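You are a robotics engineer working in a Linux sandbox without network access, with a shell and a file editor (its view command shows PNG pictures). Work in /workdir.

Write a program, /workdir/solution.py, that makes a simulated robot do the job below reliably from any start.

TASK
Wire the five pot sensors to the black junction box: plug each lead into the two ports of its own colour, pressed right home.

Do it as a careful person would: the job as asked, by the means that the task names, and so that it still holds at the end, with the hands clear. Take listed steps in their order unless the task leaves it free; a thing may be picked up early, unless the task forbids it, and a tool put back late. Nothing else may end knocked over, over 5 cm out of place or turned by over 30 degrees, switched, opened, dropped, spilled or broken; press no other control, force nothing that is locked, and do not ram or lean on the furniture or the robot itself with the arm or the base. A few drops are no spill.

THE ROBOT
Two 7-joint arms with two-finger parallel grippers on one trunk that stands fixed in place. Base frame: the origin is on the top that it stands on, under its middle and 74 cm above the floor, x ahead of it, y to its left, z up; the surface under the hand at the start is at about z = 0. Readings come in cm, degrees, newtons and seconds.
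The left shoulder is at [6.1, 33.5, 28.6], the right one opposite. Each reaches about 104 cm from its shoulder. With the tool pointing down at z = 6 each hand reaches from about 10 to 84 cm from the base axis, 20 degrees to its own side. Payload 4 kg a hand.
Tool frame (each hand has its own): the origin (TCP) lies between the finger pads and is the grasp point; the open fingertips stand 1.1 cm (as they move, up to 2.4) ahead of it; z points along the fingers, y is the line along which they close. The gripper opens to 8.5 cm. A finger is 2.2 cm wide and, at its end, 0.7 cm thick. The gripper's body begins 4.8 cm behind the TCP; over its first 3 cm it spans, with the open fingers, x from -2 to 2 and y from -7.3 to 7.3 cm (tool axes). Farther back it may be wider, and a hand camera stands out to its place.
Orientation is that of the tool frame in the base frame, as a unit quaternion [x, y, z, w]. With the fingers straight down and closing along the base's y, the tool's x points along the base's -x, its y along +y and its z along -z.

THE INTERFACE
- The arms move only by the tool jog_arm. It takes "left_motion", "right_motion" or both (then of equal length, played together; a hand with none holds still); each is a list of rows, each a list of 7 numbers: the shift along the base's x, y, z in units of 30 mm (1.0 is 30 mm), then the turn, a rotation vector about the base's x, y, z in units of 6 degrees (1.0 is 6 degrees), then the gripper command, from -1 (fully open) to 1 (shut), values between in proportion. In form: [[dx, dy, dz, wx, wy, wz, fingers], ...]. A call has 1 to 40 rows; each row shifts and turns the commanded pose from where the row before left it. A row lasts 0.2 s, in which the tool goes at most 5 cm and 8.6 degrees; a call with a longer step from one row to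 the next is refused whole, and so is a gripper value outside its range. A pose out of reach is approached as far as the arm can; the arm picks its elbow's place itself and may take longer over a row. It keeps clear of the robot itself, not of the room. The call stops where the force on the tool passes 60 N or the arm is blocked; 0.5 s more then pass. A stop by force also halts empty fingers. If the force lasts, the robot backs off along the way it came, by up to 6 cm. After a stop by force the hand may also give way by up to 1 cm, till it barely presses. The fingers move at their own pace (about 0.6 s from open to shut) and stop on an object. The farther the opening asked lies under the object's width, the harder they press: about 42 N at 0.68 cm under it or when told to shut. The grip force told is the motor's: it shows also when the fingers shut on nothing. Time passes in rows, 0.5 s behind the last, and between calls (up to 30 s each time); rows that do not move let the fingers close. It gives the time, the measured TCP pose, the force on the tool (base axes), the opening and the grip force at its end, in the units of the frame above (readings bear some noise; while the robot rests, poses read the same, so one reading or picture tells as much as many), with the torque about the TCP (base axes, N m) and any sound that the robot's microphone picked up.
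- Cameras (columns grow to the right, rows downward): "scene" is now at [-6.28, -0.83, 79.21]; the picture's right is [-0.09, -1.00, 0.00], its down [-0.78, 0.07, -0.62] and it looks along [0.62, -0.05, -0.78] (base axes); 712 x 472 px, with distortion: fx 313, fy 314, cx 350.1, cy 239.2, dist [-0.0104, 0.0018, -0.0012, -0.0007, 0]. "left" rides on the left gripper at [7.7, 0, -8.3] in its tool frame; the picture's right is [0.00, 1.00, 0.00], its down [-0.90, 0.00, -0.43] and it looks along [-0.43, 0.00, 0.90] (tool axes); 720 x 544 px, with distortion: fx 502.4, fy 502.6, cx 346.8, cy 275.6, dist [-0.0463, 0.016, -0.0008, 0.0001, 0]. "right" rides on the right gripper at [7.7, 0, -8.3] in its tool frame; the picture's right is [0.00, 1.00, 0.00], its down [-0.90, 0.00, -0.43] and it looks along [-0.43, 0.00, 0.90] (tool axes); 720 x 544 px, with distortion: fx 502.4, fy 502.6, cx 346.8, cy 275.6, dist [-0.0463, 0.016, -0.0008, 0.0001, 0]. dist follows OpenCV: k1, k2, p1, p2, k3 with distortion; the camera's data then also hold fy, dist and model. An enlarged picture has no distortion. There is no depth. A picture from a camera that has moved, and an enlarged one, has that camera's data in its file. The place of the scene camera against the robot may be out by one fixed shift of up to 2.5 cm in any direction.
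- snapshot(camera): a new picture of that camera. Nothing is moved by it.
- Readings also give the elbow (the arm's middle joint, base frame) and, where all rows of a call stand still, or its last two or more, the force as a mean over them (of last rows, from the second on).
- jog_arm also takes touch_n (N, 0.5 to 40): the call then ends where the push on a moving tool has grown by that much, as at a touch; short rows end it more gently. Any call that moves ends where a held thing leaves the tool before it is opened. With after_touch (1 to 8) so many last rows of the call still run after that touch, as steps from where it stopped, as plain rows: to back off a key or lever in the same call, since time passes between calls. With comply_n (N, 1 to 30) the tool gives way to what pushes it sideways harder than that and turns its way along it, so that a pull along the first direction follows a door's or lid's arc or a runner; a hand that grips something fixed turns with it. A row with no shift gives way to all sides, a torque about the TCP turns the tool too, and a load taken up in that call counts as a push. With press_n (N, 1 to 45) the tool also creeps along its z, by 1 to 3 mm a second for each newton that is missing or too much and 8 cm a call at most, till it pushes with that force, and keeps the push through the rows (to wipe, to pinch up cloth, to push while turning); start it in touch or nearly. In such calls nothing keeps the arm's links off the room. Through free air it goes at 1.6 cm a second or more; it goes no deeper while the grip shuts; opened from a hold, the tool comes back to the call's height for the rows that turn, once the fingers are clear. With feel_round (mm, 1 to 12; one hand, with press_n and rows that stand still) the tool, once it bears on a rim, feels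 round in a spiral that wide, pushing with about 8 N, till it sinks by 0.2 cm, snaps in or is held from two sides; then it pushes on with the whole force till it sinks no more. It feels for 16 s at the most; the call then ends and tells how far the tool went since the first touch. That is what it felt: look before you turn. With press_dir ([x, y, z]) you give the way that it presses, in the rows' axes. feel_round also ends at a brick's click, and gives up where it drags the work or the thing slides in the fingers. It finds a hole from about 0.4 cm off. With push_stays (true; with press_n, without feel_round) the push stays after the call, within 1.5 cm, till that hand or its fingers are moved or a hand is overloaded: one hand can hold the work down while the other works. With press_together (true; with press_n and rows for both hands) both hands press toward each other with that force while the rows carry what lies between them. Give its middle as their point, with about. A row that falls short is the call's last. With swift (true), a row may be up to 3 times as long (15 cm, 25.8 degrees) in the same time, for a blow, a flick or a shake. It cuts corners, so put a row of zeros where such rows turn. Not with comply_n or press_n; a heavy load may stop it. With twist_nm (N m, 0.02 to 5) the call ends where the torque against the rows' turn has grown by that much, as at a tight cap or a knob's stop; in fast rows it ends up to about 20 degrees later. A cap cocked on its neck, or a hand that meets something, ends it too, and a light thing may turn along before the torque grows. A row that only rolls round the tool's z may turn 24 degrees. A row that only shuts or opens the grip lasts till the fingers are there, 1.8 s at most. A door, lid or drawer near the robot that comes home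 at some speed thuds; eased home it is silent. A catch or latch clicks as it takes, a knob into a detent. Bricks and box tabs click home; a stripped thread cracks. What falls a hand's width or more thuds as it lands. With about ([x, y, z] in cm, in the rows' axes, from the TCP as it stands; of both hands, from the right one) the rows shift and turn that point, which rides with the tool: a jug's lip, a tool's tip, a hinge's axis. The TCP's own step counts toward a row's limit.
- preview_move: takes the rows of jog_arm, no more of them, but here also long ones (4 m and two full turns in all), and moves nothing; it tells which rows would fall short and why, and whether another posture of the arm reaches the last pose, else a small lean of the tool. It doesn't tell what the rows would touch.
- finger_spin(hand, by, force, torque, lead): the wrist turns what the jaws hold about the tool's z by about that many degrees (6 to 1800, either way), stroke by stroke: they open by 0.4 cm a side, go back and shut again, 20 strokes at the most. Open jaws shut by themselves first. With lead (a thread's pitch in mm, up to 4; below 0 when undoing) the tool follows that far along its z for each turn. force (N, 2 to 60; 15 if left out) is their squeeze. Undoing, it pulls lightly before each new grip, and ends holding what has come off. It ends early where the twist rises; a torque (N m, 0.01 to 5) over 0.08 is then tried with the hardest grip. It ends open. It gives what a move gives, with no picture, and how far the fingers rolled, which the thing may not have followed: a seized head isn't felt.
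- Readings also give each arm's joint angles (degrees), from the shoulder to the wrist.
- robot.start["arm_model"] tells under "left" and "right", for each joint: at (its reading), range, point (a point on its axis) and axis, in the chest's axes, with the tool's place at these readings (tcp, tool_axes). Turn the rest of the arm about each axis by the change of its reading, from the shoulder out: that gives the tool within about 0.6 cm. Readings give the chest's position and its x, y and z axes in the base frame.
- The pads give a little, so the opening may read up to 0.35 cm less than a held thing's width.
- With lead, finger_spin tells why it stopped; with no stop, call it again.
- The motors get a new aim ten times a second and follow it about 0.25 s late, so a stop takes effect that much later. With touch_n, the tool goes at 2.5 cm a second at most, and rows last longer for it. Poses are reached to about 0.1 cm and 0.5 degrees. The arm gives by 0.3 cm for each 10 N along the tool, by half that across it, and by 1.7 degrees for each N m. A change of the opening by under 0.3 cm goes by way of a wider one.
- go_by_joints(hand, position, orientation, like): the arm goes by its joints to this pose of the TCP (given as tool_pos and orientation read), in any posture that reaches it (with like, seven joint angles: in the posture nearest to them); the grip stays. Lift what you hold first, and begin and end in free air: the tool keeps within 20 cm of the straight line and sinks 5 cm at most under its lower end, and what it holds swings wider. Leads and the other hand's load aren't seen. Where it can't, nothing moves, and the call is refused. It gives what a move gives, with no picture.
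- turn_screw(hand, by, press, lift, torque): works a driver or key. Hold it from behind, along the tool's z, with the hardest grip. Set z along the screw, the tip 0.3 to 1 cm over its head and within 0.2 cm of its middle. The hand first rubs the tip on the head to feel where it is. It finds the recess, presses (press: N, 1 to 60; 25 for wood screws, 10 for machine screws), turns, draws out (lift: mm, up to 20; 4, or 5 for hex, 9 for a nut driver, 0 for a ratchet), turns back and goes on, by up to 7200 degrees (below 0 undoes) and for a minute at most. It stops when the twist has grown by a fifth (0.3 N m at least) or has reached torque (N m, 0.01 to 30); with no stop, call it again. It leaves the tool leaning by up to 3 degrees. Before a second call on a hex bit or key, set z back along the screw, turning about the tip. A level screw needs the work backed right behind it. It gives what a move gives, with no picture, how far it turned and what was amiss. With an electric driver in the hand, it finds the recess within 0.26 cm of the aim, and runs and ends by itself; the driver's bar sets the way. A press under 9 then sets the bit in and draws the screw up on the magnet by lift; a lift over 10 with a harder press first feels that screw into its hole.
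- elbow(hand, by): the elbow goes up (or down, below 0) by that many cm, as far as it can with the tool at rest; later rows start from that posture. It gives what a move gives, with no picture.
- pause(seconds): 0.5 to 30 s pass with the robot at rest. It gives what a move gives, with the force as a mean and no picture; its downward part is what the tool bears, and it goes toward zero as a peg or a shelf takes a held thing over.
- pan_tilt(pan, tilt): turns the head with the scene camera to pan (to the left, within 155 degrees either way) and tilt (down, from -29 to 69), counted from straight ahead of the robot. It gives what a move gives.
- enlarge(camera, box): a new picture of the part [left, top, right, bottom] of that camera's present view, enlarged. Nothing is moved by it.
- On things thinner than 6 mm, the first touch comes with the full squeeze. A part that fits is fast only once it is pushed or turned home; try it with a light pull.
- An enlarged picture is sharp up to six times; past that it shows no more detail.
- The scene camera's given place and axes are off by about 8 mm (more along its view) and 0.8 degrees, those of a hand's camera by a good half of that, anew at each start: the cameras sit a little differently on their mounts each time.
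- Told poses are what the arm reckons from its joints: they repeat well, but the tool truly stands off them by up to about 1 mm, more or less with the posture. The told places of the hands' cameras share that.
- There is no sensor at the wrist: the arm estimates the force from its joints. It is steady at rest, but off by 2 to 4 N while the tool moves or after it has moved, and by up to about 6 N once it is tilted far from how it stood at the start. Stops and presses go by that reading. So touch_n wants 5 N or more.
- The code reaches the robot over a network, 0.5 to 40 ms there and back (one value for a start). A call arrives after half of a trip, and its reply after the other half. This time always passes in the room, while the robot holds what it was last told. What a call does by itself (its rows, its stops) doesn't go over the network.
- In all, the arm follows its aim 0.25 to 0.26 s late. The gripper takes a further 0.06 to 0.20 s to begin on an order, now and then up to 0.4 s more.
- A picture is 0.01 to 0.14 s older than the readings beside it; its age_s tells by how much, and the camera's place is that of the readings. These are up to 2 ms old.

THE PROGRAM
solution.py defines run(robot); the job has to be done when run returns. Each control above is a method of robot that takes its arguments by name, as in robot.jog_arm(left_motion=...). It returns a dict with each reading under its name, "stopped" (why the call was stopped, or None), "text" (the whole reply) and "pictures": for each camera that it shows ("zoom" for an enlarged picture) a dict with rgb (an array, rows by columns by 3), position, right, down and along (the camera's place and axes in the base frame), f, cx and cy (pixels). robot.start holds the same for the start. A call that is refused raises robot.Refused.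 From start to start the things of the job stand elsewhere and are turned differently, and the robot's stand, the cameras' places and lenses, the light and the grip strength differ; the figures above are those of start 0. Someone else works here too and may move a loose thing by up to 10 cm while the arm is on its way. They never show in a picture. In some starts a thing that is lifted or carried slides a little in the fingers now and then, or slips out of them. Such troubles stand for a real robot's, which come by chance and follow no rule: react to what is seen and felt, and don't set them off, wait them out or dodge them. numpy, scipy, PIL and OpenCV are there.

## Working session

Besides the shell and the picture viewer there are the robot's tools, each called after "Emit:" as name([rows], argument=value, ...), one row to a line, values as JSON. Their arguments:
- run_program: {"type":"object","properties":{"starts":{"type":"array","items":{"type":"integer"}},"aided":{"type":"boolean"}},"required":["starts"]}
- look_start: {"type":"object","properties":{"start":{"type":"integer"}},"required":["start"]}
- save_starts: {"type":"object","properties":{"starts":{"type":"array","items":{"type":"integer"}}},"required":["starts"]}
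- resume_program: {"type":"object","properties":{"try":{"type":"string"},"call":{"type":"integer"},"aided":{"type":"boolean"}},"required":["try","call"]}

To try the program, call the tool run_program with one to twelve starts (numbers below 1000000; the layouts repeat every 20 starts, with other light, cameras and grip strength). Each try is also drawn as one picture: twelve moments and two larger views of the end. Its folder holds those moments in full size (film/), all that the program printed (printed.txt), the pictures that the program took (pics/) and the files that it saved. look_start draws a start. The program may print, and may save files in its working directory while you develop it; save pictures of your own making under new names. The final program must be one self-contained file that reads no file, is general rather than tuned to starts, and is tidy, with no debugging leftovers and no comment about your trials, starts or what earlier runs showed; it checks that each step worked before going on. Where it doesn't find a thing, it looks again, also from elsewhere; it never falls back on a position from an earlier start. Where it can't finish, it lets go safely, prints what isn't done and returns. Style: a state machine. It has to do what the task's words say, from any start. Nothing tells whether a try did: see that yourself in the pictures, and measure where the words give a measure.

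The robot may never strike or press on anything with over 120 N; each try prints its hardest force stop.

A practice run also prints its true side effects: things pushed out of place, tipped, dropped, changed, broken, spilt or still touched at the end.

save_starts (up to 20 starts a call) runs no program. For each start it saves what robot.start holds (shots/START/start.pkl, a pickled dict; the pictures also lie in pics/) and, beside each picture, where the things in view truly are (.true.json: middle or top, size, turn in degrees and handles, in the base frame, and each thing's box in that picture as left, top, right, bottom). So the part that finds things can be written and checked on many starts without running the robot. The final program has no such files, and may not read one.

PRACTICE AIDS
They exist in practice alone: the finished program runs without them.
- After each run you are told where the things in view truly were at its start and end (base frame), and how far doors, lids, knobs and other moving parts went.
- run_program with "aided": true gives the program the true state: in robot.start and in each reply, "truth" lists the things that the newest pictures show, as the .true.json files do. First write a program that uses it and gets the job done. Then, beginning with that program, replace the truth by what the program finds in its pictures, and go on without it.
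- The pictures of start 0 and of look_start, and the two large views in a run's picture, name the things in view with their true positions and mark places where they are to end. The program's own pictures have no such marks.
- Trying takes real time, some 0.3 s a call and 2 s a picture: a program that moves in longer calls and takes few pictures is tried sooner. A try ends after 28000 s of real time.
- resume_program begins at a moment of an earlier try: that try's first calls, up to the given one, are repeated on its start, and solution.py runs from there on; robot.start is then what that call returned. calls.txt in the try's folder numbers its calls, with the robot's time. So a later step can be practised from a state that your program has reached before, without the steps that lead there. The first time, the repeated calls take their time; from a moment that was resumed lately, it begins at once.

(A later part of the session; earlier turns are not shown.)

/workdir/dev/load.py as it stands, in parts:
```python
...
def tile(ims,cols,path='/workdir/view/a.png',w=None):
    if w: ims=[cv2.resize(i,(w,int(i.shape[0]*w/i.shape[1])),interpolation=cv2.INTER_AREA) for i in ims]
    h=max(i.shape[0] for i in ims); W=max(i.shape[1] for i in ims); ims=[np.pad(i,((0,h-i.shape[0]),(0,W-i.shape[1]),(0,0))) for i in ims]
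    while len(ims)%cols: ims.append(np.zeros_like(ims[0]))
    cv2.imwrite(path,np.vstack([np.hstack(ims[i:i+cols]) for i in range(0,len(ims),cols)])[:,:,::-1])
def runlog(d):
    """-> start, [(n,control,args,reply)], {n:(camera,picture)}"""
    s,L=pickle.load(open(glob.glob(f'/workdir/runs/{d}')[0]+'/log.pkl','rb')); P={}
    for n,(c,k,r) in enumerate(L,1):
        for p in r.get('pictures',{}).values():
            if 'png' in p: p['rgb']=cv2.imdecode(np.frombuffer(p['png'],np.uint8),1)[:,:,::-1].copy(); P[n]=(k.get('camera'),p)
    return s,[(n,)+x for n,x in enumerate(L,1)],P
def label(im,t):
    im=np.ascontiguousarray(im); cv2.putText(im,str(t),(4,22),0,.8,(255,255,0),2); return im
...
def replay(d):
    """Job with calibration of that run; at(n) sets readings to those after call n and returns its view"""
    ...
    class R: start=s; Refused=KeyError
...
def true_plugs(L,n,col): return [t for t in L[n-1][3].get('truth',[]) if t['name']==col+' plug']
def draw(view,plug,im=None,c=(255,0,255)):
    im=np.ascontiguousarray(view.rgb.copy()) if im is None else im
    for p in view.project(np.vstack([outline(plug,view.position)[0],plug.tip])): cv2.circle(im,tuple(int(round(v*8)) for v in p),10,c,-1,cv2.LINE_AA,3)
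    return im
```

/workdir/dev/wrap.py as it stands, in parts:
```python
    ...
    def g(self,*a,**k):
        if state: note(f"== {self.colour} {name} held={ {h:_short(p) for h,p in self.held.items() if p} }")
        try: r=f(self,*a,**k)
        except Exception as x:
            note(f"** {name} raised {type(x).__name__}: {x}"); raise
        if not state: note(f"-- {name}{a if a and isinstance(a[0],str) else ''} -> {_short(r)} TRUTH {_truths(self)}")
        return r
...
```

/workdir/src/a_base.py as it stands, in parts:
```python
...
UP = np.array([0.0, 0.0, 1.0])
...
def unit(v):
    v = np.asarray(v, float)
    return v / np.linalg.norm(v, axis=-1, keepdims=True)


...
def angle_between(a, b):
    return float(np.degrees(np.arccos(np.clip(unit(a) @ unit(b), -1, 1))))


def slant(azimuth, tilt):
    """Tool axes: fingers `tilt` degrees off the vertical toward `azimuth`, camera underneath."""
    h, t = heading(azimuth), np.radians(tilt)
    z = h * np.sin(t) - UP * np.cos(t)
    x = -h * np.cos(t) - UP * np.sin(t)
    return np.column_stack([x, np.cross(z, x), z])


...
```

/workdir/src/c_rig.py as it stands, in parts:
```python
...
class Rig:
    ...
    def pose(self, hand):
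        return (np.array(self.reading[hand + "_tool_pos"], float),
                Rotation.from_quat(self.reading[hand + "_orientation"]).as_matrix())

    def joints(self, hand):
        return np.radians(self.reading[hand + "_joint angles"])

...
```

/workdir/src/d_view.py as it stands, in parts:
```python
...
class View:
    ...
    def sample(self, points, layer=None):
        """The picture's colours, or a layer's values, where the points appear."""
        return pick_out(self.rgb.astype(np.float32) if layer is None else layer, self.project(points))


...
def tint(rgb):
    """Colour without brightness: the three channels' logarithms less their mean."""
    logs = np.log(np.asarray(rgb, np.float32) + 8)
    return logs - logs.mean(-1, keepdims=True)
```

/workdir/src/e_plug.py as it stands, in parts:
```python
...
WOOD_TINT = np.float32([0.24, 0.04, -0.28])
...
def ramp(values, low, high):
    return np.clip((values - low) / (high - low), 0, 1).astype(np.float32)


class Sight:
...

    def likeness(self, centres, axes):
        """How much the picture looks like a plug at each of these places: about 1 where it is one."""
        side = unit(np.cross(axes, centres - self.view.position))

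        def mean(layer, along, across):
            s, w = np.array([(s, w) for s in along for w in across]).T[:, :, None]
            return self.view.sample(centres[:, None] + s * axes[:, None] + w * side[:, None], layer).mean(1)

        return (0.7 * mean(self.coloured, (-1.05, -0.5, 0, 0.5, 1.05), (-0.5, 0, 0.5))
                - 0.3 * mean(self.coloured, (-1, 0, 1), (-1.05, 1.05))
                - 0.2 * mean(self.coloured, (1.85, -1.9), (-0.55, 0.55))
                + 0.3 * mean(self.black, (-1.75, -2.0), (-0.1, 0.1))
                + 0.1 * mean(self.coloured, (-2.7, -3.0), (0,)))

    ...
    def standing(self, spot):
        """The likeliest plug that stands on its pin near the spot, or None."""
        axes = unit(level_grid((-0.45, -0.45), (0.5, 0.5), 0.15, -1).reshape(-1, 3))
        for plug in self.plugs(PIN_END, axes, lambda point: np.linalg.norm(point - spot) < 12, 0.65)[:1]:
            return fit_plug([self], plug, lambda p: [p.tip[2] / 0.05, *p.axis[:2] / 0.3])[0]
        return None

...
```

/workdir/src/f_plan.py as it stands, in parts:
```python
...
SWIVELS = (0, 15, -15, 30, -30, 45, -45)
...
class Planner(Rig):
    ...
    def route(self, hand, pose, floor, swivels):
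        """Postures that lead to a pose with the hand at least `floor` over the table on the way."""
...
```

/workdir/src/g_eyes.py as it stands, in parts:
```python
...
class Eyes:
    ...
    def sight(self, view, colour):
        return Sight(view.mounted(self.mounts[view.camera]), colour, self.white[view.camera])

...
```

View /workdir/runs/013_start96/film.png

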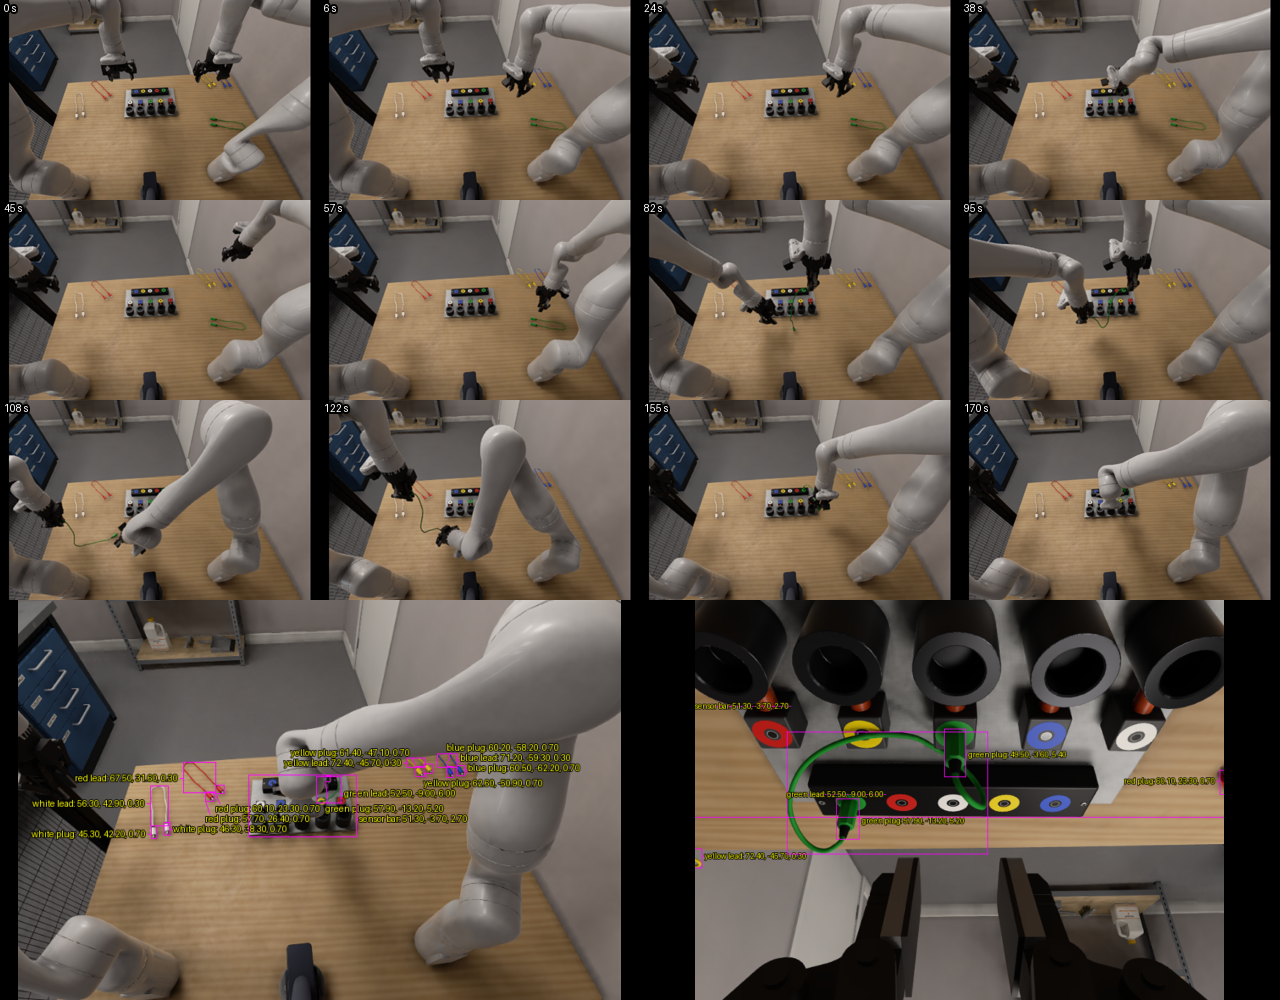

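```bash
cd /workdir/dev && sed -n '/^#6[2-9]/p;/^#7/p;/^#8/p' ../runs/013_start97/dbg.txt | sed 's/ F\[[^]]*\]//g; s/!!.*//' | cut -c1-150; tail -12 ../runs/013_start85/dbg.txt | grep '^#' | cut -c1-150; python -c "
from load import *
ims=[]
for d,k in (('013_start97',(-4,-3,-2,-1)),('013_start96',(-4,-3,-2,-1)),('013_start81',(-4,-1)),('013_start84',(-4,-1))):
    s,L,P=runlog(d); N=sorted(P)
    for i in k: ims.append(label(P[N[i]][1]['rgb'],d[-2:]+' '+str(N[i])))
tile(ims,4,w=400)
"
```

```text
#7 snapshot 1.8s
#8 go_by_joints 4.1s t=18.8 L[46.81, 13.54, 25.19] w4.05/0.1 J[84, 10, 70, 122, -35, 30, -30]
#62 go_by_joints 12.0s t=119.4 L[30.97, 10.0, 17.01] w1.52/37.8 J[45, 15, 4, 118, -2, 47, -120]
#63 jog_arm 6.9s t=122.1 L[57.43, 8.34, 23.58] w1.52/38.0 J[9, 35, 1, 81, -37, 65, -81] R[33.9, -5.77, 18.8] w1.4/38.1 J[44, 19, 0, 108, 0, 54, 136]
#64 jog_arm 7.0s t=124.2 L[57.13, -0.38, 10.21] w1.48/38.4 J[16, 47, -3, 85, -42, 47, -76]
#65 enlarge 1.6s
#66 jog_arm 3.3s t=125.5 L[57.13, -0.26, 8.56] w1.48/37.4 J[16, 49, -4, 85, -43, 45, -75]
#67 jog_arm 20.6s t=133.0 L[57.07, -0.59, 7.2] w1.48/37.7 J[14, 50, -6, 86, -45, 42, -72] 
#68 jog_arm 2.9s t=134.1 L[57.07, -0.59, 7.19] w2.65/0.1 J[14, 50, -6, 86, -45, 42, -72]
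#69 jog_arm 2.0s t=135.4 L[57.09, 2.23, 11.33] w2.65/0.0 J[12, 46, -4, 87, -43, 48, -73]
#70 enlarge 1.4s
#71 jog_arm 2.1s t=136.9 L[57.33, 9.59, 22.07] w2.65/0.0 J[6, 36, -1, 83, -38, 63, -76]
#72 go_by_joints 1.6s t=138.2 L[57.32, 9.58, 28.02] w2.65/0.0 J[6, 32, 0, 78, -36, 71, -82]
#73 go_by_joints 4.5s t=142.1 L[39.95, 48.05, 29.96] w2.65/0.0 J[-66, 16, -55, 96, 14, 75, -71]
#74 go_by_joints 7.6s t=144.6 R[33.18, -23.73, 27.83] w1.4/37.5 J[41, -19, 0, 136, 33, 42, 116]
#75 go_by_joints 5.5s t=146.9 R[39.91, -9.32, 21.19] w1.4/38.4 J[59, 11, 5, 125, 50, 34, 84]
#76 jog_arm 4.6s t=148.8 R[47.02, -9.52, 10.34] w1.4/37.4 J[60, 31, 22, 126, 88, 12, 48]
#77 enlarge 1.4s
#78 jog_arm 4.3s t=150.2 R[47.12, -9.43, 8.52] w1.4/37.7 J[60, 34, 21, 126, 100, 12, 36]
#79 jog_arm 12.0s t=153.9 R[46.98, -9.37, 7.29] w1.4/37.7 J[56, 36, 13, 128, 111, 19, 23] 
#80 jog_arm 1.7s t=154.9 R[46.97, -9.37, 7.28] w2.67/0.1 J[56, 36, 13, 128, 111, 19, 23]
#81 jog_arm 1.4s t=156.2 R[44.12, -9.28, 11.45] w2.67/0.0 J[65, 28, 20, 130, 90, 17, 43]
#82 enlarge 1.3s
#83 jog_arm 1.3s t=157.5 R[38.92, -9.14, 18.72] w2.67/0.2 J[63, 14, 6, 130, 61, 32, 69]
#57 jog_arm 2.2s t=120.5 R[26.51, 11.34, 7.21] F[0.9, 1.2, 3.0] w4.0/0.0 J[58, 49, -32, 137, 133, 65, 14]
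#58 jog_arm 2.5s t=122.2 R[29.17, 13.92, 3.75] F[1.5, 0.5, 2.3] w4.0/0.1 J[56, 56, -29, 131, 138, 65, 15]
#59 jog_arm 2.1s t=123.4 R[29.17, 13.92, 3.75] F[2.9, 0.0, 0.8] w1.48/26.2 J[56, 56, -29, 131, 138, 65, 15]
#60 enlarge 2.4s
#61 jog_arm 2.4s t=124.5 R[26.42, 11.36, 9.16] F[2.9, -0.4, 1.3] w1.48/26.0 J[58, 46, -33, 137, 131, 64, 15]
```

View /workdir/view/a.png

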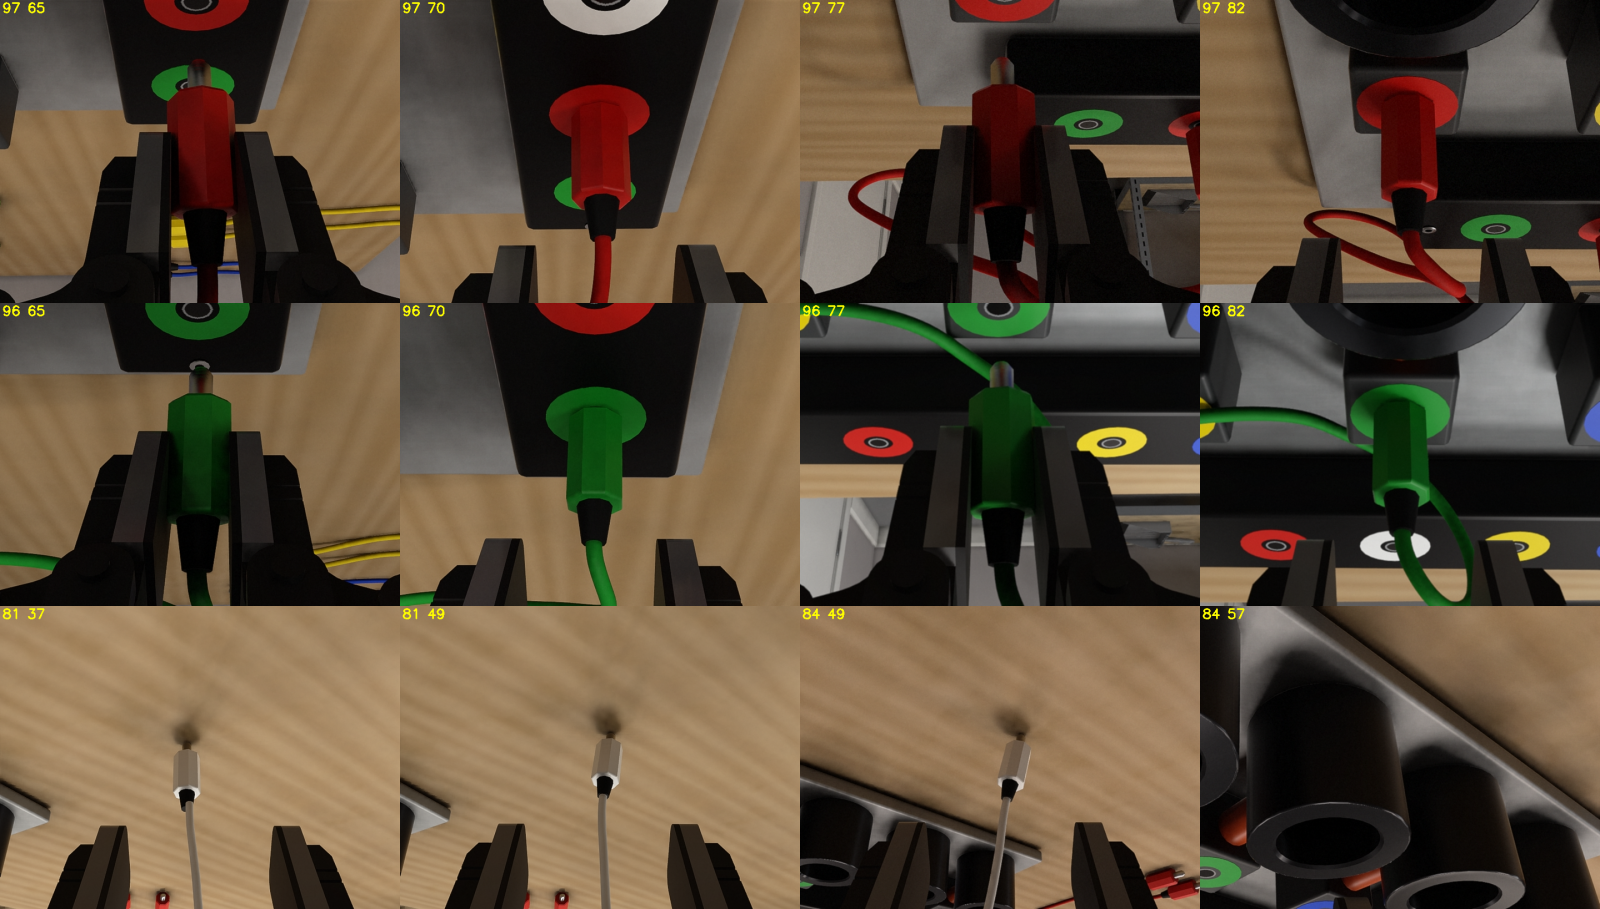

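View /workdir/runs/013_start97/film.png

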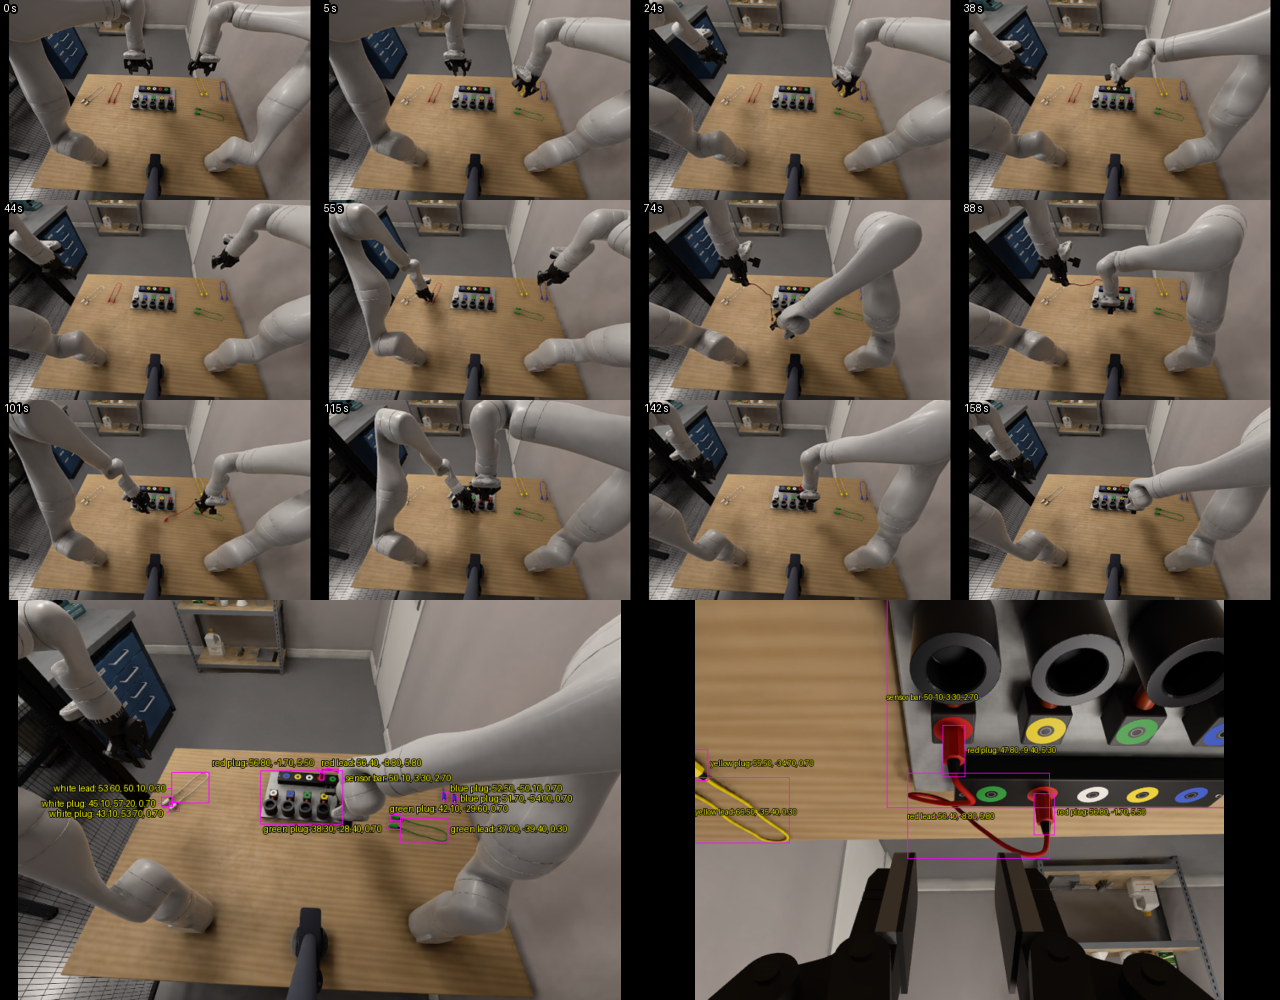

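```bash
cd /workdir/dev && cat > t9.py <<'E'
from load import *
u=unit(WOOD_TINT); w=np.cross(u,unit([1,1,1]))
for d,n in (('013_start81',37),('013_start84',49)):
    J,L,at=replay(d); v=at(n); S=J.eyes.sight(v,'white')
    T=min(true_plugs(L,n,'white'),key=lambda t:t['centre'][2]); c=np.array(T['centre'])
    for dz in (-.7,.5):
        side=unit(np.cross(UP,c-v.position)); P=c+dz*UP+np.outer(np.arange(-1.1,1.11,.1),side); rgb=v.sample(P,S.rgb); h=tint(rgb)-J.eyes.white[v.camera]
        print(d,n); print(' al',np.round(h@u*100).astype(int)); print(' ac',np.round(h@w*100).astype(int)); print(' br',rgb.max(1).astype(int))
import re
for d in ('013_start85','013_start89','013_start96','013_start97'):
    J,L,at=replay(d); last=0
    for l in open(f'../runs/{d}/dbg.txt'):
        if l[0]=='#': last=int(l[1:].split()[0])
        if l.startswith('== '): col=l.split()[1]
        if l.startswith('-- grip_seen') and 'Plug' in l:
            h=l.split("'")[1]; e=np.array(re.findall(r'Plug\(\[([^\]]*)\]',l)[0].split(),float); at(last); p,R=J.rig.pose(h)
            T=min(true_plugs(L,last,col),key=lambda t:np.linalg.norm(t['centre']-p)); t=R.T@(T['centre']-p); r=unit(t-J.eyes.in_tool[h][0]); x=e-t
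            print(d,last,h,'true',t,'err along ray %.2f perp %.2f lat %.2f'%(x@r,x@np.array([r[2],0,-r[0]]),x[1]))
J,L,at=replay('013_start85'); at(61); g=J.rig; pose=(np.array([31,3,17.]),slant(0,0)); print([np.round(np.degrees(q)) for q in g.route('right',pose,8,SWIVELS)],np.round(np.degrees(g.joints('right'))))
E
python t9.py
```

```text
013_start81 37
 al [28 29 26 23 23 23 22 22 22 23 22 19 19 19 19 19 13 19 28 28 28 27 27]
 ac [1 0 1 1 1 2 2 1 2 2 1 1 1 1 1 1 1 1 0 0 0 0 0]
 br [171 167 154 132 131 118 115 114 114 114 114 123 124 124 123 124 172 175 174 177 177 178 179]
013_start81 37
 al [31 31 27 21 20 20 21 21 20 21 21 18 17 17 17 17 11 15 28 29 29 30 30]
 ac [0 0 1 1 1 1 1 1 1 1 1 1 1 1 1 1 1 1 0 0 1 0 0]
 br [169 167 157 133 130 121 115 115 115 115 114 122 123 123 123 122 163 176 176 176 175 173 173]
013_start84 49
 al [29 29 29 29 28 26 24 24 24 22 22 22 22 22 22 12 11 11 12 12 23 29 29]
 ac [0 0 1 0 0 0 1 1 1 2 2 2 1 2 2 1 1 1 1 0 0 0 0]
 br [158 157 157 155 157 121 117 117 114 103 103 103 101 103 103 128 130 129 130 139 161 158 157]
013_start84 49
 al [31 32 27 22 21 21 21 22 21 22 21 21 16  9 10 10 10 11 27 29 29 29 30]
 ac [1 1 1 2 1 2 1 2 2 1 1 2 2 1 1 1 1 1 1 1 0 1 0]
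 br [149 149 137 117 119 117 112 104 104 106 104 104 111 131 130 130 129 171 158 159 159 157 157]
013_start85 43 left true [ 0.37 -0.02  1.96] err along ray 0.10 perp 0.04 lat 0.02
013_start85 60 right true [0.45 0.21 1.87] err along ray 0.81 perp -0.05 lat -0.21
013_start89 43 left true [ 0.5  -0.03  2.  ] err along ray -0.04 perp -0.05 lat 0.03
013_start96 43 left true [ 0.44 -0.03  1.97] err along ray 0.44 perp -0.06 lat 0.03
013_start96 60 right true [0.37 0.06 2.1 ] err along ray 0.28 perp -0.06 lat -0.06
013_start96 65 left true [ 0.39 -0.    2.03] err along ray 0.35 perp -0.07 lat 0.00
013_start96 77 right true [0.38 0.05 2.08] err along ray 0.32 perp -0.01 lat -0.05
013_start97 43 right true [0.43 0.04 2.05] err along ray 0.17 perp -0.01 lat -0.04
013_start97 60 left true [ 0.43 -0.03  2.23] err along ray 0.30 perp -0.09 lat 0.03
013_start97 65 left true [0.47 0.   2.21] err along ray 0.36 perp -0.06 lat -0.00
013_start97 77 right true [0.41 0.03 2.05] err along ray 0.15 perp -0.00 lat -0.03
[array([ 56.,  26.,   2., 100.,  -1.,  54., 126.])] [ 58.  46. -33. 137. 131.  64.  15.]
```

```bash
cd /workdir && python - <<'E'
s=open('src/e_plug.py').read()
s=s.replace('''    def likeness(self, centres, axes):''','''    def add_pale(self):
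        """A white plug that stands is lit by the table and takes its colour, but stays paler than the wood round it."""
        small = cv2.resize(self.view.rgb, None, fx=0.25, fy=0.25, interpolation=cv2.INTER_AREA)
        ground = cv2.resize(cv2.medianBlur(small, 61), tuple(self.view.size)).astype(np.float32)
        rgb = cv2.GaussianBlur(self.rgb, (0, 0), 1.2)
        paler = (tint(ground) - tint(rgb)) @ unit(WOOD_TINT)
        shade = np.minimum(np.abs(np.log((rgb.max(2) + 1) / (ground.max(2) + 1))), 0.3)
        self.coloured = np.maximum(self.coloured, ramp(paler + 0.12 * shade, 0.04, 0.08) * (1 - self.black))

    def likeness(self, centres, axes):''')
open('src/e_plug.py','w').write(s)
E
cd dev; cat > t9.py <<'E'
from load import *
ims=[]
for d,ns in (('013_start81',(37,41,45,49)),('013_start84',(37,49))):
    J,L,at=replay(d)
    for n in ns:
        v=at(n)
        if v is None: print('none',n); continue
        S=J.eyes.sight(v,'white'); S.add_pale(); p=S.standing(np.array([31,16,0.]))
        T=min(true_plugs(L,n,'white'),key=lambda t:t['centre'][2])
        print(d,n,p and (p.centre-T['centre'],round(angle_between(p.axis,-UP)),S.likeness(p.centre[None],p.axis[None])),T['tilt'])
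        ims+= [(draw(v,p) if p else v.rgb)[80:480,160:560],(np.dstack([S.coloured,S.wood,S.black])*255).astype(np.uint8)[80:480,160:560]]
tile(ims,6,w=266)
E
python t9.py
```

```text
013_start81 37 (array([0.24, 0.02, 0.01]), 5, array([0.98], dtype=float32)) 4
013_start81 41 (array([-0.02, -0.09,  0.01]), 7, array([1.05], dtype=float32)) 7
013_start81 45 (array([-0.09, -0.11, -0.01]), 9, array([1.05], dtype=float32)) 8
013_start81 49 (array([-0.1 , -0.12,  0.08]), 11, array([1.03], dtype=float32)) 11
013_start84 37 (array([0.12, 0.13, 0.04]), 12, array([1.05], dtype=float32)) 11
013_start84 49 (array([ 0.05, -0.  ,  0.05]), 12, array([1.05], dtype=float32)) 12
```

View /workdir/view/a.png

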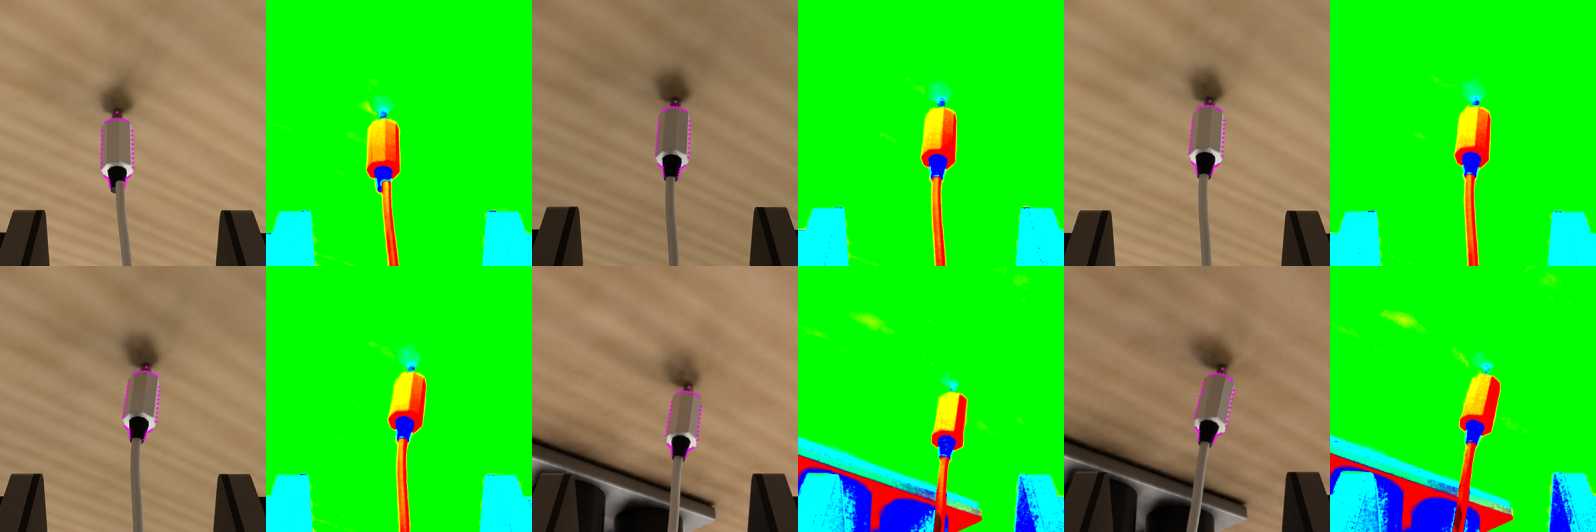

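```bash
cd /workdir && wc -l src/* dev/*.py && cat build.sh
```

```text
   64 src/a_base.py
   72 src/b_kin.py
   89 src/c_rig.py
   75 src/d_view.py
   68 src/e_board.py
  194 src/e_plug.py
  105 src/f_plan.py
   94 src/g_eyes.py
  415 src/h_job.py
    2 dev/am.py
   59 dev/ba.py
   28 dev/dbg.py
   54 dev/e1.py
   37 dev/e2.py
   43 dev/e3.py
   27 dev/fake.py
   38 dev/kin.py
   39 dev/lib0.py
   41 dev/load.py
    9 dev/mont.py
   15 dev/montage.py
    8 dev/montage2.py
   18 dev/ortho.py
   15 dev/side.py
    8 dev/t1.py
    8 dev/t2.py
    7 dev/t3.py
   27 dev/t4.py
   32 dev/t5.py
   43 dev/t6.py
   15 dev/t7.py
    7 dev/t8.py
   12 dev/t9.py
   48 dev/wrap.py
 1816 total
#!/bin/bash
cd /workdir
if [ "$1" = final ]; then cat src/*.py > solution.py; else cat src/*.py dev/dbg.py dev/wrap.py > solution.py; [ -n "$1" ] && sed -i "s/^LIMIT=None/LIMIT=$1/" solution.py; fi
python -c "import ast;ast.parse(open('solution.py').read())"
```

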